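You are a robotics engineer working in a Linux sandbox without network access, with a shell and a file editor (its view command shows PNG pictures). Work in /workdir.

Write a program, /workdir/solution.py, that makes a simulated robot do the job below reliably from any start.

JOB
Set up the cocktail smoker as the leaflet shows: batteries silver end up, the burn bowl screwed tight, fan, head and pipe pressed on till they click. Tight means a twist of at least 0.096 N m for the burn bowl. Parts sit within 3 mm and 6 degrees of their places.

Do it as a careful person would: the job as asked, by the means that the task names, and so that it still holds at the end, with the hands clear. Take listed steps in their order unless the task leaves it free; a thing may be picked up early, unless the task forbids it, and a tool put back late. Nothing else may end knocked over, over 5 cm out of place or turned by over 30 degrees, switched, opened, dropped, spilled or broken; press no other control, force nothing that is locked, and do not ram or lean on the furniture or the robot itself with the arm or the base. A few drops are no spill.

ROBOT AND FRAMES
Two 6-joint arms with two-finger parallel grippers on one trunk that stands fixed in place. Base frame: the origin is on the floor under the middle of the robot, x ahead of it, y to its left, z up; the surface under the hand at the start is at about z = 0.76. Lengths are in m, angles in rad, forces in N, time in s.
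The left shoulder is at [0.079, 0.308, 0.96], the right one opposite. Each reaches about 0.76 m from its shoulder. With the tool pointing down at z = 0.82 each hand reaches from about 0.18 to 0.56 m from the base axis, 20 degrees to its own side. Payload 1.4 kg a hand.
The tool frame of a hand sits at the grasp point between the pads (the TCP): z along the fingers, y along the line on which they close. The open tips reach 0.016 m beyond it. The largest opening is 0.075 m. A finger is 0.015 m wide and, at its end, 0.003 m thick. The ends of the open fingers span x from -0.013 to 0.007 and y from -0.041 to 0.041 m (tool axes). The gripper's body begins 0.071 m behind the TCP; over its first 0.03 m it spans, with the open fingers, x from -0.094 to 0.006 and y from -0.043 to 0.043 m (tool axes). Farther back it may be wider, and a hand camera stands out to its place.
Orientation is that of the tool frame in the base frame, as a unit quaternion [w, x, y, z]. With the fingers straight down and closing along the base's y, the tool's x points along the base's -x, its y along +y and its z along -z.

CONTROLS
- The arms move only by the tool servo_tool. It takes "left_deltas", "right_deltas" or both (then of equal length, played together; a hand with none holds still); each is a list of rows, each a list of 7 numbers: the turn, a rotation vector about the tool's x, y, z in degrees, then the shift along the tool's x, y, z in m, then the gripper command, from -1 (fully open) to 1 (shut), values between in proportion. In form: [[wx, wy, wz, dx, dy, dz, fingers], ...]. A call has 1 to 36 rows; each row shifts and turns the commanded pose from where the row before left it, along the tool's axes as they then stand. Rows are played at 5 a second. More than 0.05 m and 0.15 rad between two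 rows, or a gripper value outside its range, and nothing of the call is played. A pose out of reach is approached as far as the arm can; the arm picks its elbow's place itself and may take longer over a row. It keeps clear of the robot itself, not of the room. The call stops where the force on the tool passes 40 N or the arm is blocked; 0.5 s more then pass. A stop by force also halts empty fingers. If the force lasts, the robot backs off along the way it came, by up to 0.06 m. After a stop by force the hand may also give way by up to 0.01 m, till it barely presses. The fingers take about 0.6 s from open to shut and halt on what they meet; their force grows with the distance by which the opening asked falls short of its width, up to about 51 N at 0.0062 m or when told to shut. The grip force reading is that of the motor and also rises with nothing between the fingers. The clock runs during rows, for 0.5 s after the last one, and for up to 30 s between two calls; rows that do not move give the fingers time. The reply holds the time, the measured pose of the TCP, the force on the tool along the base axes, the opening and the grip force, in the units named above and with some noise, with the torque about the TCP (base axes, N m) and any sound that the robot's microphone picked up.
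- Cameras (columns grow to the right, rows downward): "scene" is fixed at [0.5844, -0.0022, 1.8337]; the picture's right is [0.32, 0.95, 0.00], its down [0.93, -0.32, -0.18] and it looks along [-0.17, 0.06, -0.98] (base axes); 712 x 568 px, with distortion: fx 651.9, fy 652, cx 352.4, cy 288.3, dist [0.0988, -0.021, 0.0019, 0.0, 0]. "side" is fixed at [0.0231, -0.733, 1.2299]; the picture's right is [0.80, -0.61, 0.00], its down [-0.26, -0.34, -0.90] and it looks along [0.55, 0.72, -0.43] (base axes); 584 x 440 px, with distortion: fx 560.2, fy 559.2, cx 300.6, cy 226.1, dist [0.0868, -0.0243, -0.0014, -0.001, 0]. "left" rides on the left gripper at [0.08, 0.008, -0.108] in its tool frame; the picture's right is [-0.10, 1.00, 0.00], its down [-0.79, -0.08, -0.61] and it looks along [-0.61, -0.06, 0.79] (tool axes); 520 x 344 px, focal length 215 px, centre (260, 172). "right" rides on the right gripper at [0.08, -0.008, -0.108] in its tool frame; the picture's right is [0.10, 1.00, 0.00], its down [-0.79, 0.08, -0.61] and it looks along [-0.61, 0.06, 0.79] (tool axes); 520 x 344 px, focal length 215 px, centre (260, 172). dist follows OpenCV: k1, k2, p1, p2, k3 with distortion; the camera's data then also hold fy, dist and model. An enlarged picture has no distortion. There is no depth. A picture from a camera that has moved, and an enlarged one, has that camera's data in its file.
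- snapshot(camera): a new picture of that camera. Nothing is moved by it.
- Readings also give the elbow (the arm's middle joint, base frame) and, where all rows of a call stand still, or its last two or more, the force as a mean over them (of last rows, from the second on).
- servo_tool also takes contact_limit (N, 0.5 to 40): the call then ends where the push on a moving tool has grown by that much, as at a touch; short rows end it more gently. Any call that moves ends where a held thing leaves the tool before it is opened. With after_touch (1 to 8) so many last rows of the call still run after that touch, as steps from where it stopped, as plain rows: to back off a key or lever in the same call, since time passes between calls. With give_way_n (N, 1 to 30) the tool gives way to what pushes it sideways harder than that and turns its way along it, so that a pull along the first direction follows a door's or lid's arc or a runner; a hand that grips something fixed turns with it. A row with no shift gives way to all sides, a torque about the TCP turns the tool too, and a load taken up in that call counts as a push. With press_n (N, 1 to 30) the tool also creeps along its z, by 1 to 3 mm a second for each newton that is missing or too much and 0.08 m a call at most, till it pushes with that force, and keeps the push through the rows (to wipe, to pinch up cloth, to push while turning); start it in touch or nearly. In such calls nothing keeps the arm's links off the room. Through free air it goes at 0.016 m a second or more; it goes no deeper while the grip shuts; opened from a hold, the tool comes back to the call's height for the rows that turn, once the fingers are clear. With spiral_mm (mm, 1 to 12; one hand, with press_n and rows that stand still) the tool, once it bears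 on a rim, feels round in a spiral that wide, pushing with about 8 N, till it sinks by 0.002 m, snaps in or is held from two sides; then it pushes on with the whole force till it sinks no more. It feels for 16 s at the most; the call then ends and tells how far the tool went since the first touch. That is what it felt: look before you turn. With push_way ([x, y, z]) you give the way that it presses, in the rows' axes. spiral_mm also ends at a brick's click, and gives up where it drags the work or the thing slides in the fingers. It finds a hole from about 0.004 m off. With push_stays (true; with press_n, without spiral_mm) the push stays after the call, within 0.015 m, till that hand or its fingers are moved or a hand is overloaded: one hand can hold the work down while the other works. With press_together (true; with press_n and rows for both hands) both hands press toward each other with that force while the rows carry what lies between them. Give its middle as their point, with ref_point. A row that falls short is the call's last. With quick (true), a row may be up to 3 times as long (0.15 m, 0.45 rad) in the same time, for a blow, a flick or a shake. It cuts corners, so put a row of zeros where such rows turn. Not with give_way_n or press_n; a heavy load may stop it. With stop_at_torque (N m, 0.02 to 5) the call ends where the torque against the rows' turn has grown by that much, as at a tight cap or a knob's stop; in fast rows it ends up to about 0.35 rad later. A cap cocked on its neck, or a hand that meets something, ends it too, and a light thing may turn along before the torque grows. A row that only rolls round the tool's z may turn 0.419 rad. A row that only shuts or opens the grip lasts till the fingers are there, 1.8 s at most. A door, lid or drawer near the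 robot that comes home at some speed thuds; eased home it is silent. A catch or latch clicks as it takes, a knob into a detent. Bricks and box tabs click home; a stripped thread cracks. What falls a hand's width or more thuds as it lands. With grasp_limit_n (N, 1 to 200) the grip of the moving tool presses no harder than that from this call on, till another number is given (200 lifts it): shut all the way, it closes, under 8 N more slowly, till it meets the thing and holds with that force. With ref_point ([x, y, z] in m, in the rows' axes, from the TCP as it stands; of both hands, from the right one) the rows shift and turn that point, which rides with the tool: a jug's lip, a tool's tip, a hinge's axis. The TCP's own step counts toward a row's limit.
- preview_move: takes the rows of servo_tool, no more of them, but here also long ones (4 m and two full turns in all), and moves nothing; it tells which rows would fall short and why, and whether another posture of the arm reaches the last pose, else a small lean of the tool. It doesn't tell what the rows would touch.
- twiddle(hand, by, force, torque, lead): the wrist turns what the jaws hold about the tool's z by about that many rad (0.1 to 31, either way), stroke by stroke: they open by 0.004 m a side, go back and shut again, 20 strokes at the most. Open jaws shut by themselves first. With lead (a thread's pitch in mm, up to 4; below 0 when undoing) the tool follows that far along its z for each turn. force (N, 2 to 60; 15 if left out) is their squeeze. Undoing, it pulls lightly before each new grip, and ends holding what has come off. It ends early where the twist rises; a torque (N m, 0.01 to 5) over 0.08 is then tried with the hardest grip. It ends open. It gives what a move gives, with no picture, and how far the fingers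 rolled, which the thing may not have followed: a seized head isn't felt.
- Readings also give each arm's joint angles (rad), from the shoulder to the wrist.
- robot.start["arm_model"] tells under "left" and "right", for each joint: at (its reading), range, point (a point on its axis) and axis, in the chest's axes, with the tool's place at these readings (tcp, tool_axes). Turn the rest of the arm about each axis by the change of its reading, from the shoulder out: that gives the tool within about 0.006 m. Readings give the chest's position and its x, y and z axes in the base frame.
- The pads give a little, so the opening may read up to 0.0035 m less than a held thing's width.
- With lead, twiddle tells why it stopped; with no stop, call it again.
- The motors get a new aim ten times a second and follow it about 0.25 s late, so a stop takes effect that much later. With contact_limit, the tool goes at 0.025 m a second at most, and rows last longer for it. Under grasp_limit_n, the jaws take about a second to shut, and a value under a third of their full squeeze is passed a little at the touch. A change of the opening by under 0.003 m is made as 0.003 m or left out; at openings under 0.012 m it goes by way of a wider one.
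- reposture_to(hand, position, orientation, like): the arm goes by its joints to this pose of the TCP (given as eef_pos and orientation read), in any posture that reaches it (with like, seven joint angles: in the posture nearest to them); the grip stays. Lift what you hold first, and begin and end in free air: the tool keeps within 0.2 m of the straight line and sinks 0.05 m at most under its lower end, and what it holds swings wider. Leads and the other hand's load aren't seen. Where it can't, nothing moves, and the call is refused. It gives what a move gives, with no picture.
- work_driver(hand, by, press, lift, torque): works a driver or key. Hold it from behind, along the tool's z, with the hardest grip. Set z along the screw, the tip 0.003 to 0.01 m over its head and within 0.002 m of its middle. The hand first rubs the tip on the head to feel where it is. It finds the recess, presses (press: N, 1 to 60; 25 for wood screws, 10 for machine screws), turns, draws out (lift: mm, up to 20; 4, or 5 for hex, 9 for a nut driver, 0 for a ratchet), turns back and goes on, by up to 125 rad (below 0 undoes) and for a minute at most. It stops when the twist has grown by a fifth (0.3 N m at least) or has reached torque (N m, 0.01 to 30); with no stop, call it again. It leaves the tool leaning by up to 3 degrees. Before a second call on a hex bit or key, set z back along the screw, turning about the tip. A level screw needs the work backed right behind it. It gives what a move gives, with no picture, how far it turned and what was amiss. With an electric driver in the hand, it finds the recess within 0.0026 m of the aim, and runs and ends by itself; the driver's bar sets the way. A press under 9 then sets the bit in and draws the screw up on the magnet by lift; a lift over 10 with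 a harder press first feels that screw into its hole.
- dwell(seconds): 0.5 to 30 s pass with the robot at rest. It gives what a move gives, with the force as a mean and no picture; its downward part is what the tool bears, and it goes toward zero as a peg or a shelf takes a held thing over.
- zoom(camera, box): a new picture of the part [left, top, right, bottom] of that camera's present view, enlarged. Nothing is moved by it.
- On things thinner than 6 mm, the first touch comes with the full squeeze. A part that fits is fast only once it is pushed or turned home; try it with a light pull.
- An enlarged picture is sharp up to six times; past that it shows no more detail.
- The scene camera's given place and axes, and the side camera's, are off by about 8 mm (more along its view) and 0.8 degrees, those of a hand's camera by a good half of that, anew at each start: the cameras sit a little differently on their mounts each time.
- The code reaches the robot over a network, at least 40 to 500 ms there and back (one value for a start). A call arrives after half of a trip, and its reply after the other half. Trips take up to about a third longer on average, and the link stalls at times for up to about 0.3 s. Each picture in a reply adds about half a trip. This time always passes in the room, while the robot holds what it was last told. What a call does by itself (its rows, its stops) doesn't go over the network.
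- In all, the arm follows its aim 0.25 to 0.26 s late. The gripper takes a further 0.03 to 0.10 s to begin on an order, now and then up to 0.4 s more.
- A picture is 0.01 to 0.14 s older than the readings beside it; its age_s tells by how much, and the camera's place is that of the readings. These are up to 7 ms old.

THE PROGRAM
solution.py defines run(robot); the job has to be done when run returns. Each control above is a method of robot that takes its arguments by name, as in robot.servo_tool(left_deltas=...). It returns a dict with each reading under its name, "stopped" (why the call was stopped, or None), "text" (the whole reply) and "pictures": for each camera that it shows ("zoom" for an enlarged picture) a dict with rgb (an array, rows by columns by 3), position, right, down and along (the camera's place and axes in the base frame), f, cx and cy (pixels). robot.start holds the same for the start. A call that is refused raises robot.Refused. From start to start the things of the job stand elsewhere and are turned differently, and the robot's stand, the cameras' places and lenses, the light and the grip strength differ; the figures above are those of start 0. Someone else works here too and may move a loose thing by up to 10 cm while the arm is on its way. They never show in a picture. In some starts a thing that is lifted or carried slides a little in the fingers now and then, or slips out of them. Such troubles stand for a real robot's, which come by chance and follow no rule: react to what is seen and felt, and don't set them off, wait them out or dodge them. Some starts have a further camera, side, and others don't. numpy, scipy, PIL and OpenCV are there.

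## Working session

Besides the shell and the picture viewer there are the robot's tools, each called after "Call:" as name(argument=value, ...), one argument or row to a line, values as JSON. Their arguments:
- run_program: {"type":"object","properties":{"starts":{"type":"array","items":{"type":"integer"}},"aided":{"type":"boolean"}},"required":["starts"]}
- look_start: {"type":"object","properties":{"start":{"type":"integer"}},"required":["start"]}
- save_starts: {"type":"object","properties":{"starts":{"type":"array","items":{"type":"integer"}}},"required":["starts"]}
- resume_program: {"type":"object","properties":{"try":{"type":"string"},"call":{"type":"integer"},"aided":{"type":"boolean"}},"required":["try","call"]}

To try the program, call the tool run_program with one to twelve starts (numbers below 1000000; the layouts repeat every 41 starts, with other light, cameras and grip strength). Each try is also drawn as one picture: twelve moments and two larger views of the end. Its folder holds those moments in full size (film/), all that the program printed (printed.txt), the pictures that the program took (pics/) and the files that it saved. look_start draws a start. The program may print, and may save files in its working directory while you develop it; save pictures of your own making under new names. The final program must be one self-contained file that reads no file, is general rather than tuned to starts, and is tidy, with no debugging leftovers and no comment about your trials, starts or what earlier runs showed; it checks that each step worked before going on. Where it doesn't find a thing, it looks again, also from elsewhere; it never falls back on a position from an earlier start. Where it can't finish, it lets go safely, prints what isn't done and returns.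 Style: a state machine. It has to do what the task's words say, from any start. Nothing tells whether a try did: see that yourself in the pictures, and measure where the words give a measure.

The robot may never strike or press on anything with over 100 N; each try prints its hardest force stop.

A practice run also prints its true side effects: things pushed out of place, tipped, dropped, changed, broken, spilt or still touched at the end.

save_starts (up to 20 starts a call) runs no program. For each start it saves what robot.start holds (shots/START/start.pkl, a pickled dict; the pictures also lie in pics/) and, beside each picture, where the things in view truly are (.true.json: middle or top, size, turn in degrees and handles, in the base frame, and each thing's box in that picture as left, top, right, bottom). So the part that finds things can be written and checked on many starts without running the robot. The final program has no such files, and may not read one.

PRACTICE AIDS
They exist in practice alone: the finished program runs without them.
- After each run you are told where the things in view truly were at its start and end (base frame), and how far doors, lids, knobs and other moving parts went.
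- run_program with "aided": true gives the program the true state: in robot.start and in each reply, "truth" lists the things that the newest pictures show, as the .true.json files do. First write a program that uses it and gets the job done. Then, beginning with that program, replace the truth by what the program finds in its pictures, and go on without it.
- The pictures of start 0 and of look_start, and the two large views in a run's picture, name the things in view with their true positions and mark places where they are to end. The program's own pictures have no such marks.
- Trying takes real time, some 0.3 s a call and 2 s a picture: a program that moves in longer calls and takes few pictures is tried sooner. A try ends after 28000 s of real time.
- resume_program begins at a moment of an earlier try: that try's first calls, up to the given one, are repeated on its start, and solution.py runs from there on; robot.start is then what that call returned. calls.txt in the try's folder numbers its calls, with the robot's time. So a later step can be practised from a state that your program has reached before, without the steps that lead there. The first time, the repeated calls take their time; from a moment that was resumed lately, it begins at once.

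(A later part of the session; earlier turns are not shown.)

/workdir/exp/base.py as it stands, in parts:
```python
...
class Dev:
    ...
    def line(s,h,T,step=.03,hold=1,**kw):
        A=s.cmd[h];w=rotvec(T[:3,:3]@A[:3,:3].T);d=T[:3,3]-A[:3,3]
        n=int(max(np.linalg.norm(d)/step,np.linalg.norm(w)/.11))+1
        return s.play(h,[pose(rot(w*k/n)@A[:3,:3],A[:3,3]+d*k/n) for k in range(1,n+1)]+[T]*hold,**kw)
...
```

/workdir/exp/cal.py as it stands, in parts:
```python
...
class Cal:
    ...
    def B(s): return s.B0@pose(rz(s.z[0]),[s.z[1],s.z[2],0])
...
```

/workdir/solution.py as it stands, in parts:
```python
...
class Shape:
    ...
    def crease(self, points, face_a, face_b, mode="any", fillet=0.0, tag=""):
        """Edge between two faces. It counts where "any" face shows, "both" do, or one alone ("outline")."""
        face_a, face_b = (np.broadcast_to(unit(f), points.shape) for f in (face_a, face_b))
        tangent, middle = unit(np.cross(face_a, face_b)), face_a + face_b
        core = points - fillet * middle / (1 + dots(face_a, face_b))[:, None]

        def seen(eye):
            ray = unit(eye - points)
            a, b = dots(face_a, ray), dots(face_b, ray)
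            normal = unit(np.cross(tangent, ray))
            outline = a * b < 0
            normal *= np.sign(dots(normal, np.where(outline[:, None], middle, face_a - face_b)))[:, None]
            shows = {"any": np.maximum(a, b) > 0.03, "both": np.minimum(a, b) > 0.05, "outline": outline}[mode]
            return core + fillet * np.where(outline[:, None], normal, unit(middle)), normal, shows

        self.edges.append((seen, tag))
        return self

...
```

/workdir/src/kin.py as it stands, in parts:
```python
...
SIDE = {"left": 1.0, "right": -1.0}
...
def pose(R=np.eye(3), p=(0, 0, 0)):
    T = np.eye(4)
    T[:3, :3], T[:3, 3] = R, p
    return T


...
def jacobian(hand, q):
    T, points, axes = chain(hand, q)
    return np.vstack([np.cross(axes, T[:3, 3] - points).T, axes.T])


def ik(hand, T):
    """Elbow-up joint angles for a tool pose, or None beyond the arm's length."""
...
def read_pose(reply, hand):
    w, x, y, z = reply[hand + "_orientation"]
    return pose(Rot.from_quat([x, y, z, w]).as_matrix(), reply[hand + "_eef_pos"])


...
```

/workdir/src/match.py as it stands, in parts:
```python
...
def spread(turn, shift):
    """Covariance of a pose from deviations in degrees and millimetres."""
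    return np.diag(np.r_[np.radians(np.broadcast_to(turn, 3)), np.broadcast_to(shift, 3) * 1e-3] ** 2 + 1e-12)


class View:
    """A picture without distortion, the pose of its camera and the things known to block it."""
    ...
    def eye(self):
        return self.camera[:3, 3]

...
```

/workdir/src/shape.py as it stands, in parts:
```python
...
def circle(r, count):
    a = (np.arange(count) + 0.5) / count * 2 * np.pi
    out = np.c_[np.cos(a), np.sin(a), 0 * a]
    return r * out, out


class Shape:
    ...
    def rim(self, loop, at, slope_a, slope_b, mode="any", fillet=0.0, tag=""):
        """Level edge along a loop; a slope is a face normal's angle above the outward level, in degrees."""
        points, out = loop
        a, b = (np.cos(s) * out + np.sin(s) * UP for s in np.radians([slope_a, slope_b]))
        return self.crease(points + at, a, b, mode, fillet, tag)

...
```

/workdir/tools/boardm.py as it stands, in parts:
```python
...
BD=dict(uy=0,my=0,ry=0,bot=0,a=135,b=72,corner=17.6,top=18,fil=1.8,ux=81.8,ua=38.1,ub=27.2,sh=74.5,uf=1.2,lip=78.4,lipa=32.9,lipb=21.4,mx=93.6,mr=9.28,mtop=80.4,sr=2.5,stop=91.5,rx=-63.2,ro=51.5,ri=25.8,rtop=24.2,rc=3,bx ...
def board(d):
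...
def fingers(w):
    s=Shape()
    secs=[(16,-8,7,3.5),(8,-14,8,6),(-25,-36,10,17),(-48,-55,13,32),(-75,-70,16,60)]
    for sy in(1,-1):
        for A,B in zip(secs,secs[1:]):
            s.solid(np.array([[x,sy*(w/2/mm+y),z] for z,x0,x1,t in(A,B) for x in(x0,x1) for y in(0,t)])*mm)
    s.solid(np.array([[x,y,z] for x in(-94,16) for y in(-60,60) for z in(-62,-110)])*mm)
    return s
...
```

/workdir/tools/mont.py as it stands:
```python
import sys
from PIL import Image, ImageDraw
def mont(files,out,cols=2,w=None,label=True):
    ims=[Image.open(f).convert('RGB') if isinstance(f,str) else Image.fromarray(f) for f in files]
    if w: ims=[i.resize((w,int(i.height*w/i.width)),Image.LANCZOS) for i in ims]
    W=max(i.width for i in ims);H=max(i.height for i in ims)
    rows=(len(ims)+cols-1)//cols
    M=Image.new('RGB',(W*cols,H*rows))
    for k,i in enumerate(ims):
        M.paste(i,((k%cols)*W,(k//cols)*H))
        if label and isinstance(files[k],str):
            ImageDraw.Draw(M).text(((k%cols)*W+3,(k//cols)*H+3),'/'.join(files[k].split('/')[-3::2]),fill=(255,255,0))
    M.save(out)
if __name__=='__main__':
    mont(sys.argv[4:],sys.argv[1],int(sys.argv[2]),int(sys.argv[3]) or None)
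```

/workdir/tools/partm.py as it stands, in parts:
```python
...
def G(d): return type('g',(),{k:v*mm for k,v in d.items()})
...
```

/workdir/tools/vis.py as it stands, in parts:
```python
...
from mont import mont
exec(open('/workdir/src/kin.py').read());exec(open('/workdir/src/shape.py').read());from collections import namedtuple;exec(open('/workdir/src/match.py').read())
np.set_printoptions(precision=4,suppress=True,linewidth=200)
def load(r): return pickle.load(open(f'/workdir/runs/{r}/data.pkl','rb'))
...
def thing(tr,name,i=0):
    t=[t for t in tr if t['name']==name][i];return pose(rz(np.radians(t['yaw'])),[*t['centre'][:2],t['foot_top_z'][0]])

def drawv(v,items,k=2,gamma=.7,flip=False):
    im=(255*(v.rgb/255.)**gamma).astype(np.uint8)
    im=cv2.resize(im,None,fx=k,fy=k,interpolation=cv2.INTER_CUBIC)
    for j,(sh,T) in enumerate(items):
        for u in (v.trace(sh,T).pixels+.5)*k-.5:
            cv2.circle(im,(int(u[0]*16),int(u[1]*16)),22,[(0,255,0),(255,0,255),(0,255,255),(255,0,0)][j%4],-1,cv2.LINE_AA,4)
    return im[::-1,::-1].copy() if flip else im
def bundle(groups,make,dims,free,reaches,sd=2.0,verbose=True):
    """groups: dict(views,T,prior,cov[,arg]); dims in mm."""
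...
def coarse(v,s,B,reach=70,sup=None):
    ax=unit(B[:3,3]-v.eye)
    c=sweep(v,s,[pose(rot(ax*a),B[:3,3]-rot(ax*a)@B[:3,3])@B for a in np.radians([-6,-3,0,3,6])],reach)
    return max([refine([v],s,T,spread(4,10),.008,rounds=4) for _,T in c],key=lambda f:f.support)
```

View /workdir/tmp/m.png

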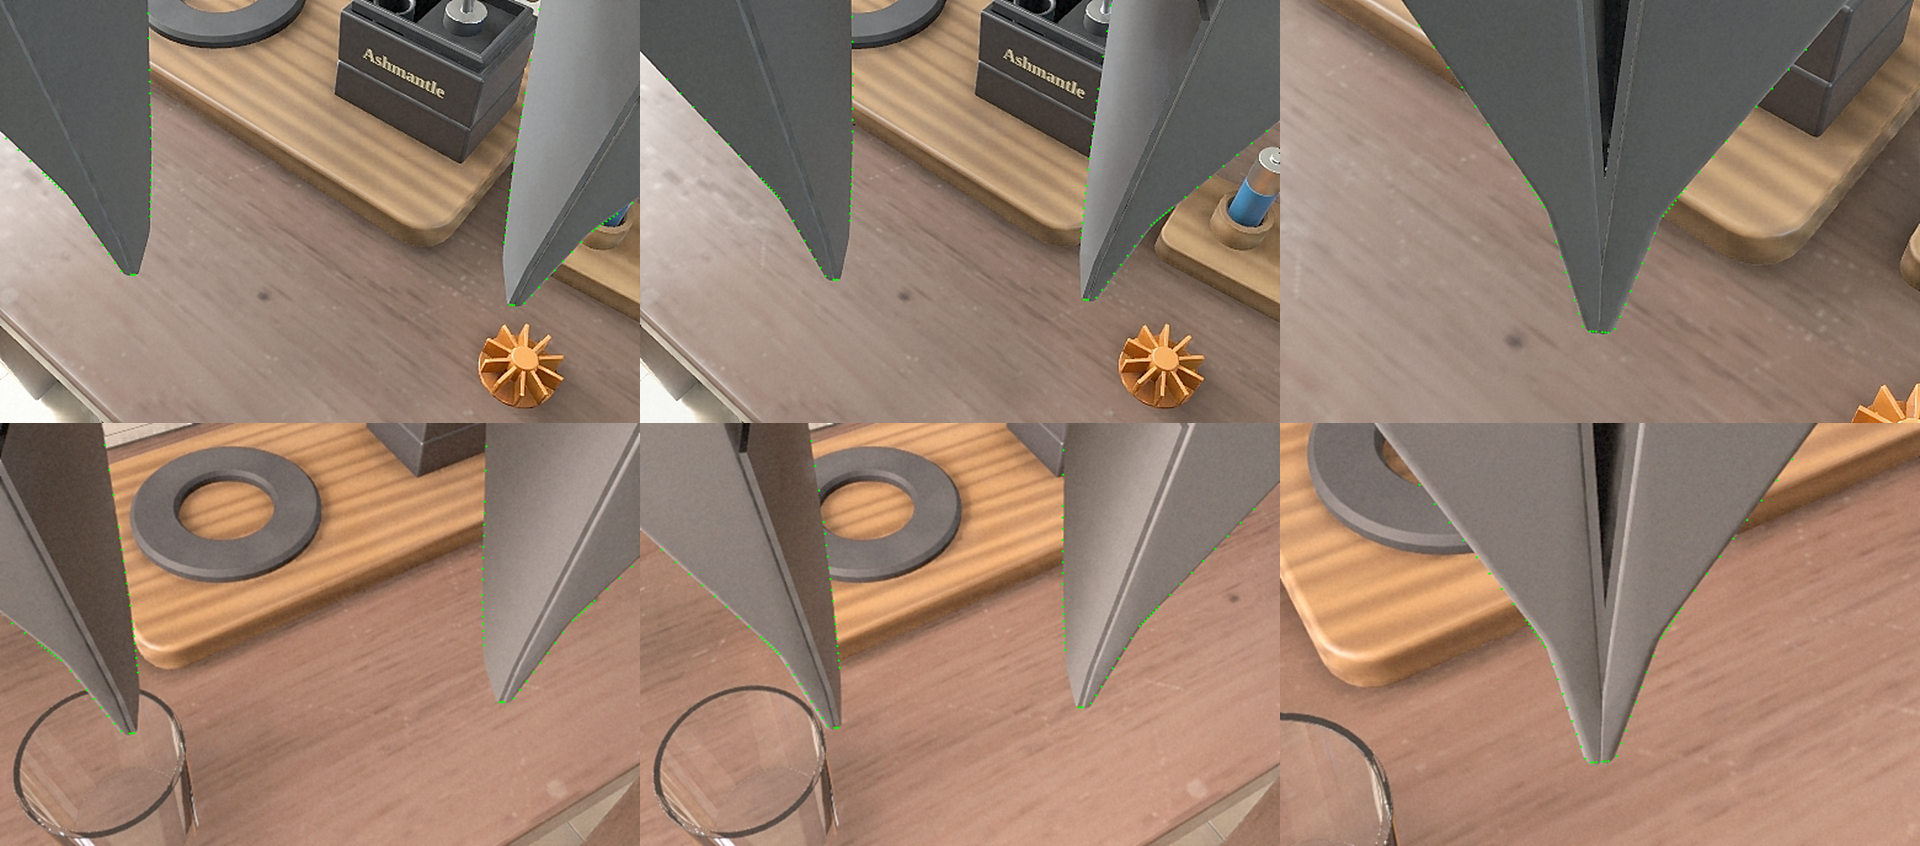

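```bash
cd /workdir && cat > tools/fitu.py <<'E'
exec(open('/workdir/tools/vis.py').read());exec(open('/workdir/tools/boardm.py').read());exec(open('/workdir/tools/partm.py').read())
def board2(d):
    g=G(d);s=board(d);s.solids=[s.solids[i] for i in(0,1,3,4)]
    s.tints['sock']=(1,1,1);s.tints['bore']=(1,1,1)
    for y in(g.by,-g.by):
        s.rim(circle(g.br,24),[g.bx,y,g.btop],0,90,'any',0,'sock')
        s.rim(circle(g.bi,24),[g.bx,y,g.bz],180,135,'any',0,'bore')
    return s
groups=[];d=dict(BD,bi=7.7,bz=74.5,bx=61.5,by=10.3);sh=board2(d)
for r in ['006_start0','006_start2','006_start5','006_start9']:
    log,pics,tr=load(r);B=thing(tr,'smoker board')
    for i,p in enumerate(pics):
        if p['tag']=='unit':
            v=View(p,p.get('camera'))
            f=coarse(v,board(BD),B,60)
            if f.support>.6: groups.append(dict(views=[v],T=f.pose,prior=B if 'camera' in p else pose(B[:3,:3],f.pose[:3,3]),cov=spread(.5,5)))
n=len(groups)
for r in ['006_start0','006_start2','006_start5','006_start9']:
    log,pics,tr=load(r);B=thing(tr,'smoker board')
    for i,p in enumerate(pics):
        if p['tag']=='calw':
            vs=[View(q,q['camera']) for q in pics[i:i+3]]
            for v in vs: v.blockers=[(fingers(.075),p['tool'])]
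            groups.append(dict(views=vs,T=p['fit'],prior=p['fit'],cov=spread(2,10)))
free=[k for k in d if k not in('a','b','uy','my','ry','bot')]
d=bundle(groups,board2,d,free,[.002,.0015,.001,.0007,.0007]);print(d)
mont([drawv(groups[i]['views'][0],[(board2(d),groups[i]['T'])],2,gamma=.5,flip=i>0) for i in(0,1,2,3,7,12)],'/workdir/tmp/m.png',3,660)
E
python tools/fitu.py
```

```text
corner=18.66(0.18) top=18.62(0.12) fil=3.70(0.13) ux=82.08(0.05) ua=38.07(0.03) ub=27.24(0.03) sh=73.93(0.12) uf=2.12(0.12) lip=78.88(0.12) lipa=31.69(0.06) lipb=20.17(0.06) mx=93.85(0.06) mr=9.10(0.02) mtop=80.24(0.11) sr=2.46(0.02) stop=90.11(0.13) rx=-61.88(0.05) ro=51.04(0.04) ri=25.49(0.04) rtop=24.99(0.21) rc=3.45(0.32) bx=62.66(0.06) by=10.20(0.02) br=9.58(0.02) btop=76.23(0.11) bi=7.27(0.02) bz=75.27(0.11)
{'sock': 0.71, 'bore': 0.85, 'board': 0.85, 'upright': 0.86, 'shaft': 0.83, 'shoulder': 0.6, 'ring': 0.96, 'motor': 0.93, 'foot': 0.95, 'lip': 0.86, 'hole': 0.94, 'under': 0.81} support [0.72 0.74 0.84 0.97]
{'uy': 0.0, 'my': 0.0, 'ry': 0.0, 'bot': 0.0, 'a': 135.0, 'b': 72.0, 'corner': 18.66, 'top': 18.62, 'fil': 3.7, 'ux': 82.08, 'ua': 38.07, 'ub': 27.24, 'sh': 73.93, 'uf': 2.12, 'lip': 78.88, 'lipa': 31.69, 'lipb': 20.17, 'mx': 93.85, 'mr': 9.1, 'mtop': 80.24, 'sr': 2.46, 'stop': 90.11, 'rx': -61.88, 'ro': 51.04, 'ri': 25.49, 'rtop': 24.99, 'rc': 3.45, 'bx': 62.66, 'by': 10.2, 'br': 9.58, 'btop': 76.23, 'bi': 7.27, 'bz': 75.27}
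```

View /workdir/tmp/m.png

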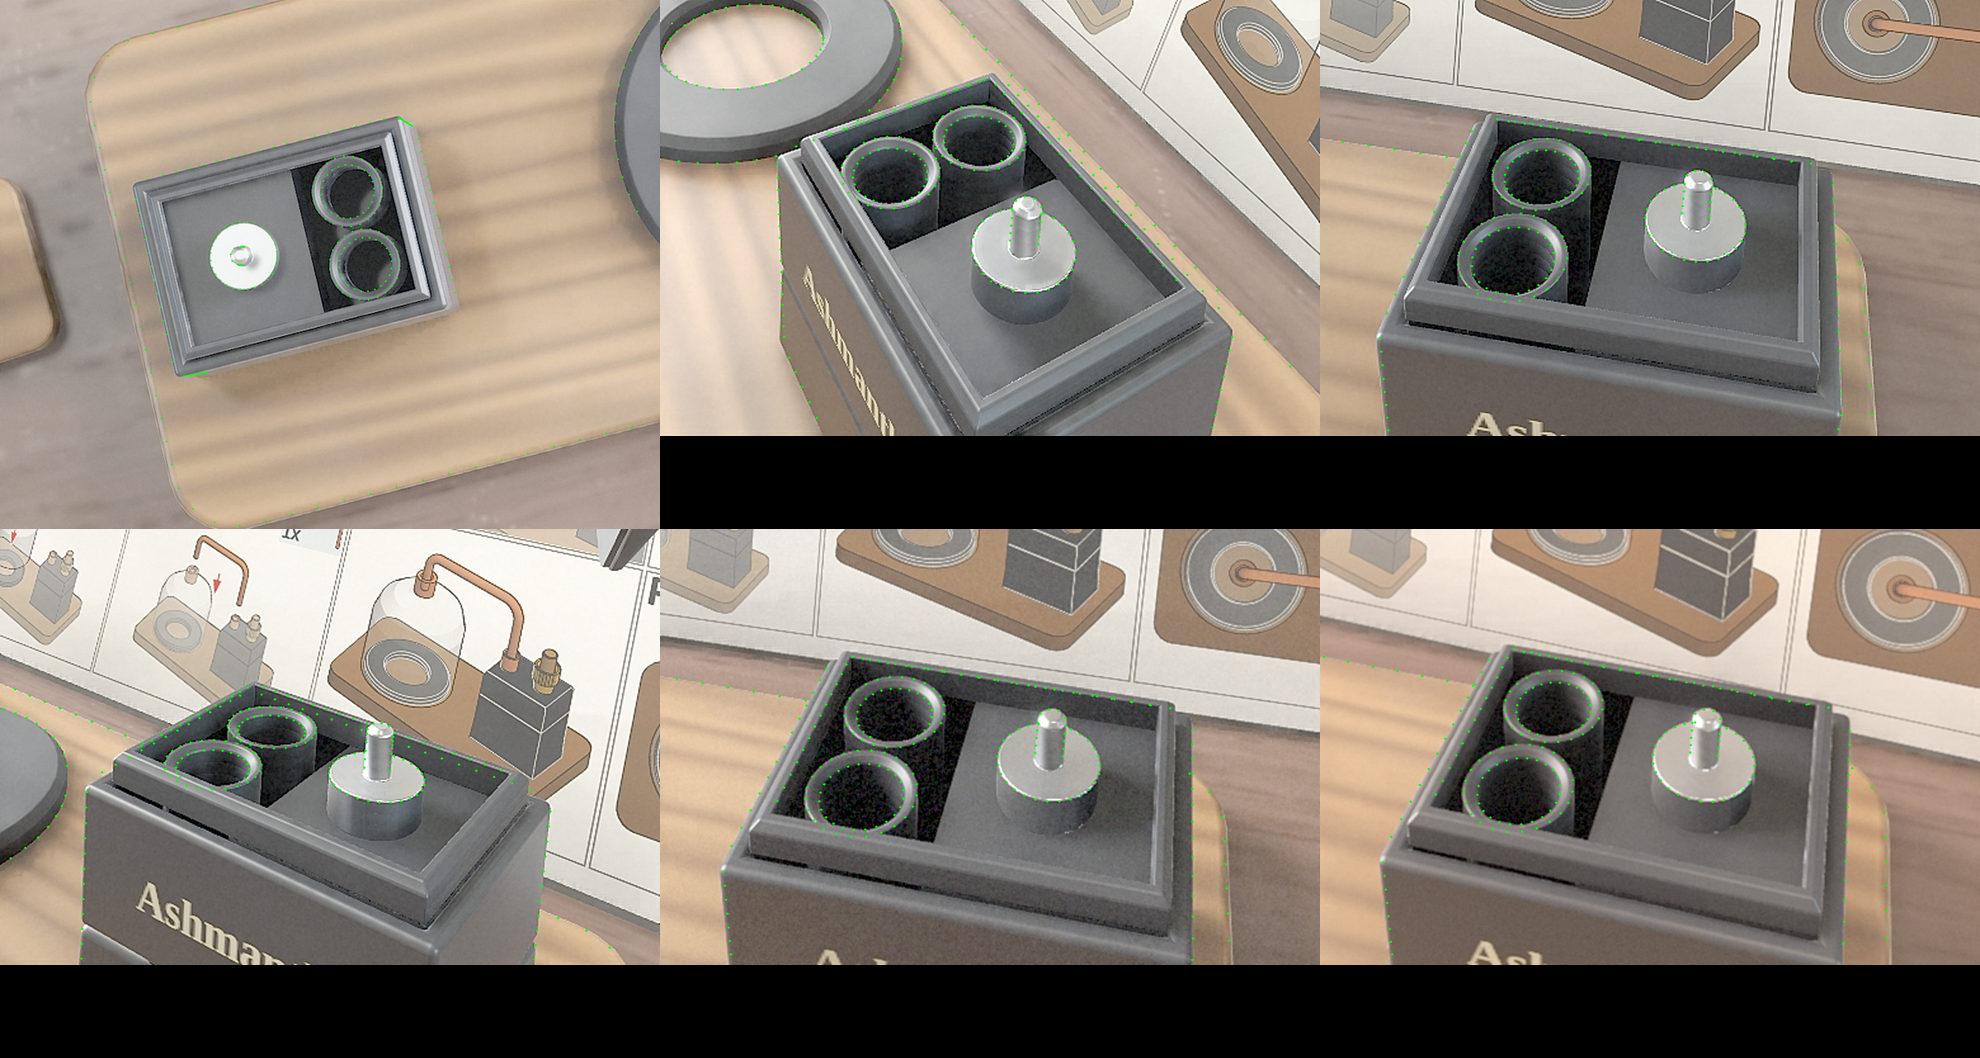

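```bash
cd /workdir && sed -i 's/d=dict(BD,bi=7.7,bz=74.5,bx=61.5,by=10.3)/d=dict(BD,bi=7.4,bz=75,bx=62.6,by=10.2,top=18,fil=3,ux=82,sh=74,uf=2,lip=80.5,lipa=32.3,lipb=21.3,mx=94,mr=9,mtop=80,stop=92,rx=-62,ro=51,ri=25.5,rtop=25,corner=18)/; s/s.solids=\[s.solids\[i\] for i in(0,1,3,4)\]/pass/' tools/fitu.py && python tools/fitu.py
cat > tools/kfit.py <<'E'
exec(open('/workdir/tools/vis.py').read())
import glob
for f in sorted(glob.glob('/workdir/shots/*/start.pkl'))[:12]:
    s=pickle.load(open(f,'rb'));print(s['chest position'],end=' ')
print()
for r in ['006_start0','006_start2','006_start5','006_start9']:
    log,pics,tr=load(r)
    for h in SIDE:
        E=[];TAU=[];S=[];prev=None
        for hh,cmd,rd in log:
            if hh!=h: continue
            q=ik(h,read_pose(rd,h));qc=ik(h,cmd)
            if q is None or qc is None: continue
            if prev is not None and h+'_mean force' in rd:
                E.append(qc-q);TAU.append(jacobian(h,q).T@np.r_[rd[h+'_force'],rd[h+'_moment']]);S.append(q-prev)
            prev=q
        E,TAU,S=map(np.array,(E,TAU,S));o=[]
        for j in range(6):
            A=np.c_[E[:,j],np.ones(len(E))];c=np.linalg.lstsq(A,-TAU[:,j],rcond=None)[0]
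            up=E[S[:,j]>.05,j];dn=E[S[:,j]<-.05,j]
            o.append(f'k{c[0]:5.1f} b{c[1]:5.2f} e+{up.mean()*1e3:5.1f}({up.std()*1e3:.1f}) e-{dn.mean()*1e3:5.1f}({dn.std()*1e3:.1f})')
        print(r[-1],h[0],len(E),' | '.join(o))
E
python tools/kfit.py
```

```text
corner=17.69(0.18) top=19.12(0.13) fil=2.80(0.14) ux=82.14(0.05) ua=38.32(0.03) ub=27.37(0.04) sh=73.34(0.13) uf=1.97(0.13) lip=79.86(0.12) lipa=31.78(0.07) lipb=20.16(0.07) mx=93.98(0.06) mr=9.14(0.02) mtop=81.13(0.12) sr=2.47(0.02) stop=91.07(0.13) rx=-62.68(0.05) ro=51.41(0.04) ri=25.65(0.04) rtop=25.58(0.21) rc=3.58(0.33) bx=62.88(0.19) by=9.68(1.02) br=12.45(0.99) btop=77.09(0.14) bi=7.40(2.00) bz=75.00(2.00)
{'motor': 0.92, 'foot': 0.95, 'shaft': 0.82, 'ring': 0.95, 'board': 0.85, 'shoulder': 0.71, 'sock': 0.73, 'upright': 0.87, 'hole': 0.93, 'lip': 0.87, 'under': 0.8} support [0.7  0.79 0.88 0.97]
{'uy': 0.0, 'my': 0.0, 'ry': 0.0, 'bot': 0.0, 'a': 135.0, 'b': 72.0, 'corner': 17.69, 'top': 19.12, 'fil': 2.8, 'ux': 82.14, 'ua': 38.32, 'ub': 27.37, 'sh': 73.34, 'uf': 1.97, 'lip': 79.86, 'lipa': 31.78, 'lipb': 20.16, 'mx': 93.98, 'mr': 9.14, 'mtop': 81.13, 'sr': 2.47, 'stop': 91.07, 'rx': -62.68, 'ro': 51.41, 'ri': 25.65, 'rtop': 25.58, 'rc': 3.58, 'bx': 62.88, 'by': 9.68, 'br': 12.45, 'btop': 77.09, 'bi': 7.4, 'bz': 75.0}
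[-0.0001, -0.0001, 0.96] [-0.0, 0.0002, 0.96] [0.0001, 0.0001, 0.9601] [0.0, 0.0001, 0.96] [-0.0001, -0.0, 0.96] [-0.0, -0.0, 0.9599] [-0.0001, 0.0, 0.9601] [-0.0001, -0.0002, 0.9602] [0.0, 0.0001, 0.9599] [-0.0, -0.0, 0.9602] [-0.0, 0.0, 0.9601] [-0.0001, -0.0002, 0.9599] 
0 l 24 k-14.1 b 0.04 e+  3.3(1.5) e- -2.9(1.4) | k -8.8 b-0.14 e+  9.7(1.7) e--16.7(4.0) | k 60.5 b-0.14 e+ 11.3(5.1) e- -8.3(2.6) | k-21.5 b 0.08 e+  8.8(2.7) e- -9.8(5.4) | k  6.0 b-0.02 e+  8.0(3.1) e- -5.3(2.3) | k  2.3 b-0.01 e+  4.3(1.9) e- -5.4(1.5)
0 r 45 k  9.4 b-0.11 e+  4.3(1.8) e- -4.1(3.3) | k -4.6 b-0.05 e+  9.9(4.1) e--12.6(3.2) | k 50.1 b-0.11 e+  7.8(3.2) e- -4.3(7.5) | k-21.3 b-0.04 e+  2.1(4.1) e- -8.5(3.9) | k -1.3 b 0.04 e+ 10.1(3.2) e- -6.4(4.0) | k  3.3 b-0.00 e+  3.4(3.0) e- -8.5(2.3)
2 l 27 k  2.3 b 0.04 e+ -4.8(21.4) e--13.5(16.1) | k  0.0 b 0.03 e+-60.1(74.9) e--120.9(122.7) | k  0.1 b 0.13 e+ 44.0(57.8) e- 35.0(84.0) | k  0.1 b 0.04 e+122.5(109.0) e-185.9(166.0) | k -0.3 b-0.00 e+ 19.2(13.5) e- 19.3(19.5) | k  0.4 b 0.01 e+ -6.5(25.9) e--23.4(24.0)
2 r 43 k 25.7 b 0.15 e+  0.8(1.7) e- -8.5(2.6) | k-12.2 b-0.03 e+ 10.5(6.8) e--15.4(4.1) | k 40.7 b 0.05 e+ 10.0(4.2) e- -7.7(12.7) | k-29.2 b 0.07 e+  5.8(10.3) e- -6.2(5.0) | k -1.8 b-0.02 e+  7.4(3.0) e- -9.0(4.0) | k  4.1 b 0.02 e+  3.5(2.9) e--10.4(3.3)
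5 l 28 k 13.9 b-0.02 e+  5.3(2.2) e- -2.9(2.0) | k-10.8 b-0.05 e+  8.6(1.4) e--12.4(2.9) | k 64.2 b-0.05 e+  7.7(3.1) e- -7.2(2.5) | k-25.6 b-0.03 e+  4.0(2.0) e- -8.1(3.5) | k -1.2 b 0.01 e+  6.3(4.7) e- -8.8(1.6) | k  4.7 b-0.00 e+  4.8(1.9) e- -6.9(1.4)
5 r 43 k 14.5 b 0.01 e+  2.2(0.8) e- -5.0(1.6) | k-10.1 b-0.12 e+  7.7(4.1) e--13.0(3.7) | k 47.3 b-0.18 e+  9.4(3.9) e- -4.3(10.0) | k-21.1 b-0.08 e+ -0.9(5.7) e--10.3(5.6) | k -0.7 b 0.01 e+  8.3(2.4) e- -7.2(2.5) | k  3.1 b-0.00 e+  5.6(1.9) e- -4.1(2.1)
9 l 26 k 22.5 b-0.06 e+  6.1(3.2) e- -2.9(1.7) | k-13.8 b-0.18 e+ 13.6(8.4) e--15.6(2.6) | k 32.4 b 0.01 e+  6.4(5.2) e--15.1(15.7) | k-29.3 b-0.07 e+  7.8(10.9) e- -9.1(6.1) | k -2.4 b 0.01 e+  9.0(4.3) e- -6.0(1.9) | k  5.2 b 0.00 e+  3.7(2.9) e--10.1(2.8)
9 r 42 k 29.6 b-0.01 e+  4.6(1.9) e- -3.3(2.1) | k -8.5 b-0.02 e+ 15.0(4.7) e--14.0(4.4) | k 38.2 b 0.28 e+  5.3(4.8) e--17.8(7.4) | k-29.2 b 0.12 e+ 11.7(6.3) e- -6.3(5.4) | k -0.6 b 0.01 e+  9.3(3.1) e- -4.0(3.0) | k  2.4 b-0.00 e+  6.1(2.6) e- -8.0(3.1)
```

```bash
cd /workdir && mkdir -p old && cp -r src tools exp old/ && sed -i 's#/workdir/src/#/workdir/old/src/#g; s#/workdir/tools/\(vis\|boardm\|partm\)#/workdir/old/tools/\1#g' old/tools/*.py
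cat > src/head.py <<'E'
"""Sets up the cocktail smoker in the order of its leaflet.

Things are found by fitting edge models to the pictures. The board serves as the target on which both
arms and their cameras are calibrated, and every part is lined up by two cameras before it goes in.
"""
from collections import namedtuple
from dataclasses import dataclass
from enum import Enum, auto
from itertools import product

import cv2
import numpy as np
from scipy import ndimage
from scipy.optimize import least_squares
from scipy.spatial import ConvexHull
from scipy.spatial.transform import Rotation

MM = 0.001
TABLE = 0.76
UP = np.array([0.0, 0.0, 1.0])
SIDE = {"left": 1.0, "right": -1.0}
E
cat > src/geom.py <<'E'


# ---------------------------------------------------------------- poses

def unit(v):
    v = np.asarray(v, float)
    return v / np.maximum(np.linalg.norm(v, axis=-1, keepdims=True), 1e-12)


def dots(a, b):
    return (a * b).sum(-1)


def rot(v):
    return Rotation.from_rotvec(v).as_matrix()


def rotvec(R):
    return Rotation.from_matrix(R).as_rotvec()


def rx(a):
    c, s = np.cos(a), np.sin(a)
    return np.array([[1, 0, 0], [0, c, -s], [0, s, c]])


def ry(a):
    c, s = np.cos(a), np.sin(a)
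    return np.array([[c, 0, s], [0, 1, 0], [-s, 0, c]])


def rz(a):
    c, s = np.cos(a), np.sin(a)
    return np.array([[c, -s, 0], [s, c, 0], [0, 0, 1]])


def pose(R=np.eye(3), p=(0, 0, 0)):
    T = np.eye(4)
    T[:3, :3], T[:3, 3] = R, p
    return T


def shift(x, y, z):
    """Pose from a shift in millimetres."""
    return pose(p=np.array([x, y, z]) * MM)


def inv(T):
    return pose(T[:3, :3].T, -T[:3, :3].T @ T[:3, 3])


def apply(T, p):
    return np.asarray(p) @ T[:3, :3].T + T[:3, 3]


def moved(T, by):
    return pose(T[:3, :3], T[:3, 3] + by)


def turned(T, R, about):
    return pose(R, about - R @ about) @ T


def between(A, B, part):
    turn = rotvec(B[:3, :3] @ A[:3, :3].T)
    return pose(rot(turn * part) @ A[:3, :3], A[:3, 3] + (B[:3, 3] - A[:3, 3]) * part)


def gap(A, B):
    """Distance and angle between two poses."""
    return np.linalg.norm(A[:3, 3] - B[:3, 3]), np.linalg.norm(rotvec(A[:3, :3].T @ B[:3, :3]))


def yaw_of(T):
    return np.arctan2(T[1, 0] - T[0, 1], T[0, 0] + T[1, 1])


def wrap(a):
    return (a + np.pi) % (2 * np.pi) - np.pi


def twist(x):
    """Pose from a turn (first three) and a shift (last three)."""
    return pose(rot(x[:3]), x[3:])


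def untwist(T):
    return np.r_[rotvec(T[:3, :3]), T[:3, 3]]


def spread(turn, slide):
    """Covariance of a twist from deviations in degrees and millimetres."""
    return np.diag(np.r_[np.radians(np.broadcast_to(turn, 3)), np.broadcast_to(slide, 3) * MM] ** 2)
E
cat > src/kin.py <<'E'


# ---------------------------------------------------------------- kinematics

FLIP = np.diag([-1.0, 1.0, -1.0])
UPPER, FORE, FORE_BEND = 0.264, np.hypot(0.245, 0.06), np.arctan2(0.06, 0.245)
WRIST, HAND = 0.074, np.array([0.044, 0.0, 0.1663])
Q_MIN = np.array([-2.583, -1.536, FORE_BEND, -1.536, 0.035, -2.059])
Q_MAX = np.array([3.019, 2.059, 3.054, 1.536, 3.107, 2.059])


def shoulder(hand):
    return np.array([0.06, 0.3 * SIDE[hand], 0.96])


def bearing(hand, point):
    d = point - shoulder(hand)
    return np.arctan2(d[1], d[0])


def chain(hand, q):
    """Tool pose, and the point and axis of each joint, at joint angles q."""
    s = SIDE[hand]
    R1 = rz(-s * q[0])
    p2 = shoulder(hand) + R1 @ [0.02, 0, 0]
    R2 = R1 @ ry(q[1])
    p3 = p2 + R2 @ [0, 0, UPPER]
    R3 = R2 @ ry(q[2] - np.pi / 2)
    p4 = p3 + R3 @ [0.245, 0, 0.06]
    R4 = R3 @ ry(q[3] - np.pi / 2)
    p5 = p4 + R4 @ [0, 0, -WRIST]
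    R5 = R4 @ rx(s * (q[4] - np.pi / 2))
    R = R5 @ rz(s * q[5]) @ FLIP
    points = np.array([shoulder(hand), p2, p3, p4, p5, p5])
    axes = np.array([-s * UP, R1[:, 1], R1[:, 1], R1[:, 1], s * R4[:, 0], s * R5[:, 2]])
    return pose(R, p5 + R @ HAND), points, axes


def fk(hand, q):
    return chain(hand, q)[0]


def jacobian(hand, q):
    T, points, axes = chain(hand, q)
    return np.vstack([np.cross(axes, T[:3, 3] - points).T, axes.T])


def ik(hand, T):
    """Elbow-up joint angles for a tool pose; beyond the arm's length the elbow is left straight."""
    s = SIDE[hand]
    w = T[:3, 3] - T[:3, :3] @ HAND - shoulder(hand)
    swing = np.arctan2(w[1], w[0])
    M = rz(-swing) @ T[:3, :3] @ FLIP
    pitch, roll = np.arctan2(M[0, 2], M[2, 2]), np.arctan2(M[1, 0], M[1, 1])
    lean = -np.arcsin(np.clip(M[1, 2], -1, 1))
    r = np.hypot(w[0], w[1]) - 0.02 + WRIST * np.sin(pitch)
    z = w[2] + WRIST * np.cos(pitch)
    bend = np.arccos(np.clip((r * r + z * z - UPPER ** 2 - FORE ** 2) / (2 * UPPER * FORE), -1, 1))
    q2 = np.arctan2(r, z) - np.arctan2(FORE * np.sin(bend), UPPER + FORE * np.cos(bend))
    q3 = bend + FORE_BEND
    return np.array([-s * swing, q2, q3, pitch + np.pi - q2 - q3, np.pi / 2 + s * lean, s * roll])


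def tool_axes(heading, tilt):
    """Fingers down, leaning forward by tilt in the direction heading, closing level across it."""
    return rz(heading) @ ry(-tilt) @ FLIP
E
cat > src/shape.py <<'E'


# ---------------------------------------------------------------- edge models, built in millimetres

PLAIN, WARM, BLUE, GREY = (0, 0, 0), (1, 0, -1), (-1, 0, 1), (-1, -0.3, 0.3)
GOLD, LIGHT, SHADE = (0.4, 0.6, -1), (1, 0.5, -0.5), (-1, -0.8, -0.6)


def circle(r, count):
    """Points and outward normals round a circle."""
    a = (np.arange(count) + 0.5) / count * 2 * np.pi
    out = np.c_[np.cos(a), np.sin(a), 0 * a]
    return r * out, out


def oblong(a, b, corner, count):
    """Points and outward normals round a rectangle of half sides a, b; count per side and per corner."""
    points, normals = [], []
    for k, (u, v, n) in enumerate([(a, b, count[1]), (b, a, count[0])] * 2):
        along = ((np.arange(n) + 0.5) / n * 2 - 1) * (v - corner)
        arc = circle(1, 4 * count[2])[1][:count[2]]
        at = np.vstack([np.c_[np.full(n, u), along, np.zeros(n)], [u - corner, v - corner, 0] + corner * arc])
        points.append(at @ rz(k * np.pi / 2).T)
        normals.append(np.vstack([np.tile([1.0, 0, 0], (n, 1)), arc]) @ rz(k * np.pi / 2).T)
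    return np.vstack(points), np.vstack(normals)


def corners(xs, ys, zs):
    return np.array(list(product(xs, ys, zs)), float)


def hull(points):
    """Face planes, in metres, of the convex solid round points in millimetres."""
    return np.unique(np.round(ConvexHull(np.asarray(points) * MM).equations, 6), axis=0)


class Shape:
    """The edges that a camera can see of a thing, and the convex solids that make up its bulk.

    An edge's tint is the mix of log red, green and blue that is higher on its inner side than on its outer.
    """

    def __init__(self):
        self.edges, self.opaque, self.bulk = [], [], []

    def crease(self, points, outer, inner, mode, tint=PLAIN, fillet=0.0):
        """Edge between two faces. It counts where "any" face shows, "both" do, or one alone ("outline")."""
        outer, inner = (np.broadcast_to(unit(face), points.shape) for face in (outer, inner))
        tangent, middle = unit(np.cross(outer, inner)), outer + inner
        core = points - fillet * middle / (1 + dots(outer, inner))[:, None]

        def seen(eye):
            ray = unit(eye - points)
            a, b = dots(outer, ray), dots(inner, ray)
            normal, outline = unit(np.cross(tangent, ray)), a * b < 0
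            normal *= np.sign(dots(normal, np.where(outline[:, None], middle, outer - inner)))[:, None]
            shows = {"any": np.maximum(a, b) > 0.03, "both": np.minimum(a, b) > 0.05, "outline": outline}[mode]
            return core + fillet * np.where(outline[:, None], normal, unit(middle)), normal, shows

        self.edges.append((seen, tint))

    def rim(self, loop, at, slopes, mode, tint=PLAIN, fillet=0.0):
        """Level edge along a loop; slopes are its faces' normals, in degrees above the outward level."""
        points, out = loop
        self.crease(points + at, *(np.cos(s) * out + np.sin(s) * UP for s in np.radians(slopes)), mode, tint, fillet)

    def uprights(self, x, a, b, heights, tint, fillet=0.0):
        for sx, sy in product((1, -1), repeat=2):
            self.crease(corners([x + sx * a], [sy * b], heights), [sx, 0, 0], [0, sy, 0], "outline", tint, fillet)

    def wire(self, points, tangent, outward, tint=PLAIN):
        """Edge that is always part of the outline."""
        def seen(eye):
            normal = unit(np.cross(tangent, eye - points))
            return points, normal * np.sign(normal @ outward)[:, None], np.ones(len(points), bool)

        self.edges.append((seen, tint))

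    def lathe(self, x, r, z, tint=PLAIN, slope=0.0):
        """Outline of a turned surface about the upright at x, with radii r at heights z."""
        r, z, slope = (np.tile(v, 2) for v in np.broadcast_arrays(r, z, slope))
        side = np.repeat([1, -1], len(z) // 2)

        def seen(eye):
            c = (r - np.tan(slope) * (eye[2] - z)) / max(np.hypot(eye[0] - x, eye[1]), 1e-9)
            a = np.arctan2(eye[1], eye[0] - x) + side * np.arccos(np.clip(c, -1, 1))
            normal = np.c_[np.cos(a) * np.cos(slope), np.sin(a) * np.cos(slope), np.sin(slope)]
            return np.c_[x + r * np.cos(a), r * np.sin(a), z], normal, np.abs(c) < 0.97

        self.edges.append((seen, tint))

    def tube(self, line, r, count, tint):
        """Round tube along a polyline."""
        for a, b in zip(line, line[1:]):
            self.solid(np.vstack([end + corners(*[(-0.8 * r, 0.8 * r)] * 3) for end in (a, b)]), clear=True)
        length = np.r_[0, np.cumsum(np.linalg.norm(np.diff(line, axis=0), axis=1))]
        centre = np.array([np.interp(np.linspace(1, length[-1] - 1, count), length, v) for v in line.T]).T
        centre, tangent = np.tile(centre, (2, 1)), np.tile(unit(np.gradient(centre, axis=0)), (2, 1))
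        side = np.repeat([1, -1], count)[:, None]

        def seen(eye):
            ray = eye - centre
            across = ray - tangent * dots(ray, tangent)[:, None]
            c = np.minimum(r / np.linalg.norm(across, axis=1), 1)[:, None]
            normal = unit(across) * c + unit(np.cross(tangent, across)) * side * np.sqrt(1 - c * c)
            return centre + r * normal, normal, np.abs(dots(unit(ray), tangent)) < 0.93

        self.edges.append((seen, tint))

    def ball(self, centre, r, count):
        def seen(eye):
            w = unit(eye - centre)
            u = unit(np.cross(w, [0.3, 0.5, 0.1]))
            c = r / np.linalg.norm(eye - centre)
            normal = circle(1, count)[0] @ [u, np.cross(w, u), w] * np.sqrt(1 - c * c) + c * w
            return centre + r * normal, normal, np.ones(count, bool)

        self.edges.append((seen, PLAIN))
        self.solid(centre + r * np.vstack([circle(np.cos(a), 12)[0] + np.sin(a) * UP for a in np.linspace(-1.4, 1.4, 7)]))

    def solid(self, points, clear=False):
        """Convex bulk round the points; it hides what lies behind it unless it is clear."""
        self.bulk.append(np.asarray(points, float))
        if not clear:
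            self.opaque.append(hull(points))

    def prism(self, points, at, z0, z1, clear=False):
        self.solid(np.vstack([points + [*at, z0], points + [*at, z1]]), clear)

    def plate(self, a, b, corner, height, fillet, count):
        """Wooden plate with round corners."""
        loop = oblong(a, b, corner, count)
        self.rim(loop, (0, 0, height), (0, 90), "outline", WARM, fillet)
        self.rim(loop, (0, 0, 0), (0, -90), "outline", WARM, fillet)
        self.prism(oblong(a - 1, b - 1, corner, (2, 2, 2))[0], (0, 0), 2, height - 1.5)

    def boss(self, x, r, z0, z1, tint, count=28):
        """Upright cylinder that stands on a face."""
        self.lathe(x, r, np.linspace(z0 + 1, z1 - 1, 10), tint)
        self.rim(circle(r, count), (x, 0, z1), (0, 90), "outline", tint)
        self.rim(circle(r, count), (x, 0, z1), (0, 90), "both")
        self.rim(circle(r, count), (x, 0, z0), (0, 90), "both", tuple(-c for c in tint))
        self.prism(circle(r, 16)[0], (x, 0), z0, z1)

    def joined(self, *others):
        """This shape together with others, each given with the shift of its origin."""
        whole = Shape()
        for shape, at in ((self, (0, 0, 0)), *others):
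            at = np.array(at, float)

            def carry(seen, at=at):
                def carried(eye):
                    points, normals, shows = seen(eye - at)
                    return points + at, normals, shows
                return carried

            whole.edges += [(carry(seen), tint) for seen, tint in shape.edges]
            whole.opaque += [np.c_[p[:, :3], p[:, 3] - p[:, :3] @ at * MM] for p in shape.opaque]
            whole.bulk += [points + at for points in shape.bulk]
        return whole

    def hides(self, eye, points, margin):
        hidden = np.zeros(len(points), bool)
        for planes in self.opaque:
            start = planes[:, :3] @ eye + planes[:, 3] - margin
            rate = (points - eye) @ planes[:, :3].T
            t = -start / np.where(np.abs(rate) < 1e-12, 1e-12, rate)
            hidden |= np.where(rate < 0, t, 0).max(1) < np.where(rate >= 0, t, 1).min(1).clip(None, 1)
        return hidden

    def outline(self, eye):
        """Edge points in metres, their normals across the line of sight, whether each shows, and their tints."""
        parts = [seen(eye / MM) for seen, _ in self.edges]
        points, normals, shows = (np.concatenate(x) for x in zip(*parts))
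        shows[shows] = ~self.hides(eye, points[shows] * MM, -0.4 * MM)
        tints = np.repeat([tint for _, tint in self.edges], [len(part[0]) for part in parts], axis=0)
        return points * MM, normals, shows, tints
E
python - <<'E'
exec(open('/workdir/old/tools/vis.py').read())
log,pics,tr=load('006_start2')
for p in pics[:3]: print({k:v for k,v in p.items() if k not in('rgb','truth','read','cmd')})
s=pickle.load(open('/workdir/shots/2/start.pkl','rb'));print({k:v for k,v in s['pictures']['scene'].items() if k!='rgb'})
print(log[-1][2])
for i in range(12):
    s=pickle.load(open(f'/workdir/shots/{i}/start.pkl','rb'));p=s['pictures']['scene'];print(i,np.round(p['position'],2),np.round(p['along'],2),round(p['f']),p['rgb'].shape,s['pictures']['left']['f'],s['pictures']['right']['f'],s['pictures']['right']['rgb'].shape,list(s['pictures']))
E
```

```text
{'position': array([0.1554, 0.0873, 1.8644]), 'right': array([-0.3215, -0.9469,  0.    ]), 'down': array([-0.9214,  0.3128, -0.2304]), 'along': array([ 0.2182, -0.0741, -0.9731]), 'f': 509.1, 'cx': 352.4, 'cy': 288.3, 'fy': 509.2, 'dist': array([ 0.0988, -0.021 ,  0.0019,  0.    ,  0.    ]), 'model': 'radial', 'age_s': 0.107, 'cam': 'scene', 'tag': ''}
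{'position': array([0.1554, 0.0873, 1.8644]), 'right': array([-0.3215, -0.9469,  0.    ]), 'down': array([-0.9214,  0.3128, -0.2304]), 'along': array([ 0.2182, -0.0741, -0.9731]), 'f': 3061.8, 'cx': 181.6, 'cy': 686.1, 'age_s': 0.113, 'cam': 'scene', 'tag': 'battery'}
{'position': array([0.1554, 0.0873, 1.8644]), 'right': array([-0.3215, -0.9469,  0.    ]), 'down': array([-0.9214,  0.3128, -0.2304]), 'along': array([ 0.2182, -0.0741, -0.9731]), 'f': 3068.0, 'cx': 67.5, 'cy': 760.9, 'age_s': 0.109, 'cam': 'scene', 'tag': 'battery'}
{'position': array([0.1554, 0.0873, 1.8644]), 'right': array([-0.3215, -0.9469,  0.    ]), 'down': array([-0.9214,  0.3128, -0.2304]), 'along': array([ 0.2182, -0.0741, -0.9731]), 'f': 509.1, 'cx': 352.4, 'cy': 288.3, 'fy': 509.2, 'dist': array([ 0.0988, -0.021 ,  0.0019,  0.    ,  0.    ]), 'model': 'radial', 'age_s': 0.079}
{'stopped': None, 'text': "t: 377.9\nleft_eef_pos: [0.2362, 0.4545, 0.927]\nleft_orientation: [0.063, -0.426, 0.902, -0.034]\nleft_force: [1.2, 0.9, 0.6]\nleft_moment: [0.06, -0.03, -0.02]\nleft_grip_width: 0.0749\nleft_grip_force: 0.2\nleft_joint angles: [-0.81, -0.045, 0.0, 2.073, 1.018, 1.463, 0.077]\nleft_elbow: [0.0661, 0.306, 1.2241]\nright_eef_pos: [0.1828, -0.4489, 0.999]\nright_orientation: [0.002, 0.43, 0.903, -0.001]\nright_force: [0.6, -1.4, -0.4]\nright_moment: [-0.03, 0.0, 0.01]\nright_grip_width: 0.0749\nright_grip_force: 0.0\nright_joint angles: [-0.881, -0.134, 0.0, 1.874, 1.398, 1.571, 0.007]\nright_elbow: [0.0502, -0.2881, 1.2222]\nleft joints allow a turn about the tool's z of: [2.269, -2.094]\nchest position: [-0.0001, -0.0, 0.96]\nchest axes: [[1.0, 0.0, 0.0], [0.0, 1.0, 0.0], [0.0, 0.0, 1.0]]", 't': 377.9, 'left_eef_pos': [0.2362, 0.4545, 0.927], 'left_orientation': [0.063, -0.426, 0.902, -0.034], 'left_force':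 [1.2, 0.9, 0.6], 'left_moment': [0.06, -0.03, -0.02], 'left_grip_width': 0.0749, 'left_grip_force': 0.2, 'left_joint angles': [-0.81, -0.045, 0.0, 2.073, 1.018, 1.463, 0.077], 'left_elbow': [0.0661, 0.306, 1.2241], 'right_eef_pos': [0.1828, -0.4489, 0.999], 'right_orientation': [0.002, 0.43, 0.903, -0.001], 'right_force': [0.6, -1.4, -0.4], 'right_moment': [-0.03, 0.0, 0.01], 'right_grip_width': 0.0749, 'right_grip_force': 0.0, 'right_joint angles': [-0.881, -0.134, 0.0, 1.874, 1.398, 1.571, 0.007], 'right_elbow': [0.0502, -0.2881, 1.2222], "left joints allow a turn about the tool's z of": [2.269, -2.094], 'chest position': [-0.0001, -0.0, 0.96], 'chest axes': [[1.0, 0.0, 0.0], [0.0, 1.0, 0.0], [0.0, 0.0, 1.0]], 'truth': [{'name': 'battery', 'centre': [0.518, -0.104, 0.799], 'size': [0.014, 0.014, 0.05], 'yaw': -74.0, 'tilt': 0, 'foot_top_z': [0.774, 0.824]}, {'name': 'battery', 'centre': [0.532, -0.154, 0.799], 'size': [0.014, 0.014, 0.05], 'yaw': -74.0, 'tilt': 0, 'foot_top_z': [0.774, 0.824]}, {'name': 'oak pellet', 'centre': [0.546, -0.204, 0.789], 'size': [0.015, 0.015, 0.03], 'yaw': -74.0, 'tilt': 0, 'foot_top_z': [0.774, 0.804]}, {'name': 'rocks glass', 'centre': [0.337, 0.311, 0.792], 'size': [0.058, 0.058, 0.064], 'yaw': -90.0, 'tilt': 0, 'foot_top_z': [0.76, 0.824]}, {'name': 'ice ball', 'centre': [0.464, 0.449, 0.783], 'size': [0.04, 0.04, 0.04], 'yaw': -121.0, 'tilt': 0, 'foot_top_z': [0.763, 0.803]}, {'name': 'smoke dome', 'centre': [0.524, 0.319, 0.825], 'size': [0.11, 0.11, 0.13], 'yaw': -81.0, 'tilt': 0, 'foot_top_z': [0.76, 0.89]}, {'name': 'fan wheel', 'centre': [0.385, -0.079, 0.767], 'size': [0.032, 0.032, 0.014], 'yaw': -57.0, 'tilt': 0, 'foot_top_z': [0.76, 0.774]}, {'name': 'smoker head', 'centre': [0.421, -0.212, 0.782], 'size': [0.076, 0.054, 0.045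], 'yaw': -61.0, 'tilt': 0, 'foot_top_z': [0.76, 0.805]}, {'name': 'burn bowl', 'centre': [0.484, -0.287, 0.773], 'size': [0.027, 0.027, 0.026], 'yaw': -99.0, 'tilt': 0, 'foot_top_z': [0.76, 0.786]}, {'name': 'smoke pipe', 'centre': [0.637, -0.21, 0.815], 'size': [0.132, 0.01, 0.083], 'yaw': 88.0, 'tilt': 0, 'foot_top_z': [0.774, 0.857]}, {'name': 'ice mould', 'centre': [0.464, 0.449, 0.765], 'size': [0.044, 0.044, 0.01], 'yaw': -121.0, 'tilt': 0, 'foot_top_z': [0.76, 0.77]}, {'name': 'saucer', 'centre': [0.276, -0.767, 0.93], 'size': [0.15, 0.148, 0.02], 'yaw': -175.0, 'tilt': 0, 'foot_top_z': [0.92, 0.94]}, {'name': 'top left island unit drawer', 'centre': [0.031, -0.714, 0.783], 'handles': [[0.012, -0.484, 0.8]], 'moves': 'slides', 'axis': [-0.08, 1.0, 0.0], 'now': 0.0, 'shut_open': [0.0, 0.475]}]}
0 [ 0.58 -0.    1.83] [-0.17  0.06 -0.98] 652 (568, 712, 3) 215.4 215.4 (344, 520, 3) ['scene', 'right', 'left', 'side']
1 [0.53 0.15 1.89] [-0.03 -0.13 -0.99] 518 (568, 712, 3) 215.4 215.4 (344, 520, 3) ['scene', 'right', 'left', 'side']
2 [0.16 0.09 1.86] [ 0.22 -0.07 -0.97] 509 (568, 712, 3) 215.4 215.4 (344, 520, 3) ['scene', 'right', 'left', 'side']
3 [0.66 0.15 1.83] [-0.17 -0.12 -0.98] 494 (568, 712, 3) 215.4 215.4 (344, 520, 3) ['scene', 'right', 'left', 'side']
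4 [0.14 0.27 1.85] [ 0.24 -0.12 -0.96] 572 (568, 712, 3) 215.4 215.4 (344, 520, 3) ['scene', 'right', 'left', 'side']
5 [ 0.48 -0.32  1.82] [-0.07  0.31 -0.95] 474 (568, 712, 3) 215.4 215.4 (344, 520, 3) ['scene', 'right', 'left', 'side']
6 [0.25 0.28 1.78] [ 0.21 -0.26 -0.94] 532 (568, 712, 3) 215.4 215.4 (344, 520, 3) ['scene', 'right', 'left', 'side']
7 [ 0.03 -0.13  2.19] [ 0.29  0.14 -0.95] 755 (568, 712, 3) 215.4 215.4 (344, 520, 3) ['scene', 'right', 'left', 'side']
8 [ 0.07 -0.06  1.86] [ 0.34 -0.02 -0.94] 564 (568, 712, 3) 215.4 215.4 (344, 520, 3) ['scene', 'right', 'left', 'side']
9 [0.18 0.18 1.78] [ 0.26 -0.09 -0.96] 642 (568, 712, 3) 215.4 215.4 (344, 520, 3) ['scene', 'right', 'left', 'side']
10 [0.03 0.13 2.2 ] [ 0.26 -0.1  -0.96] 723 (568, 712, 3) 215.4 215.4 (344, 520, 3) ['scene', 'right', 'left', 'side']
11 [0.5  0.   1.87] [-0.09  0.05 -1.  ] 570 (568, 712, 3) 215.4 215.4 (344, 520, 3) ['scene', 'right', 'left', 'side']
```

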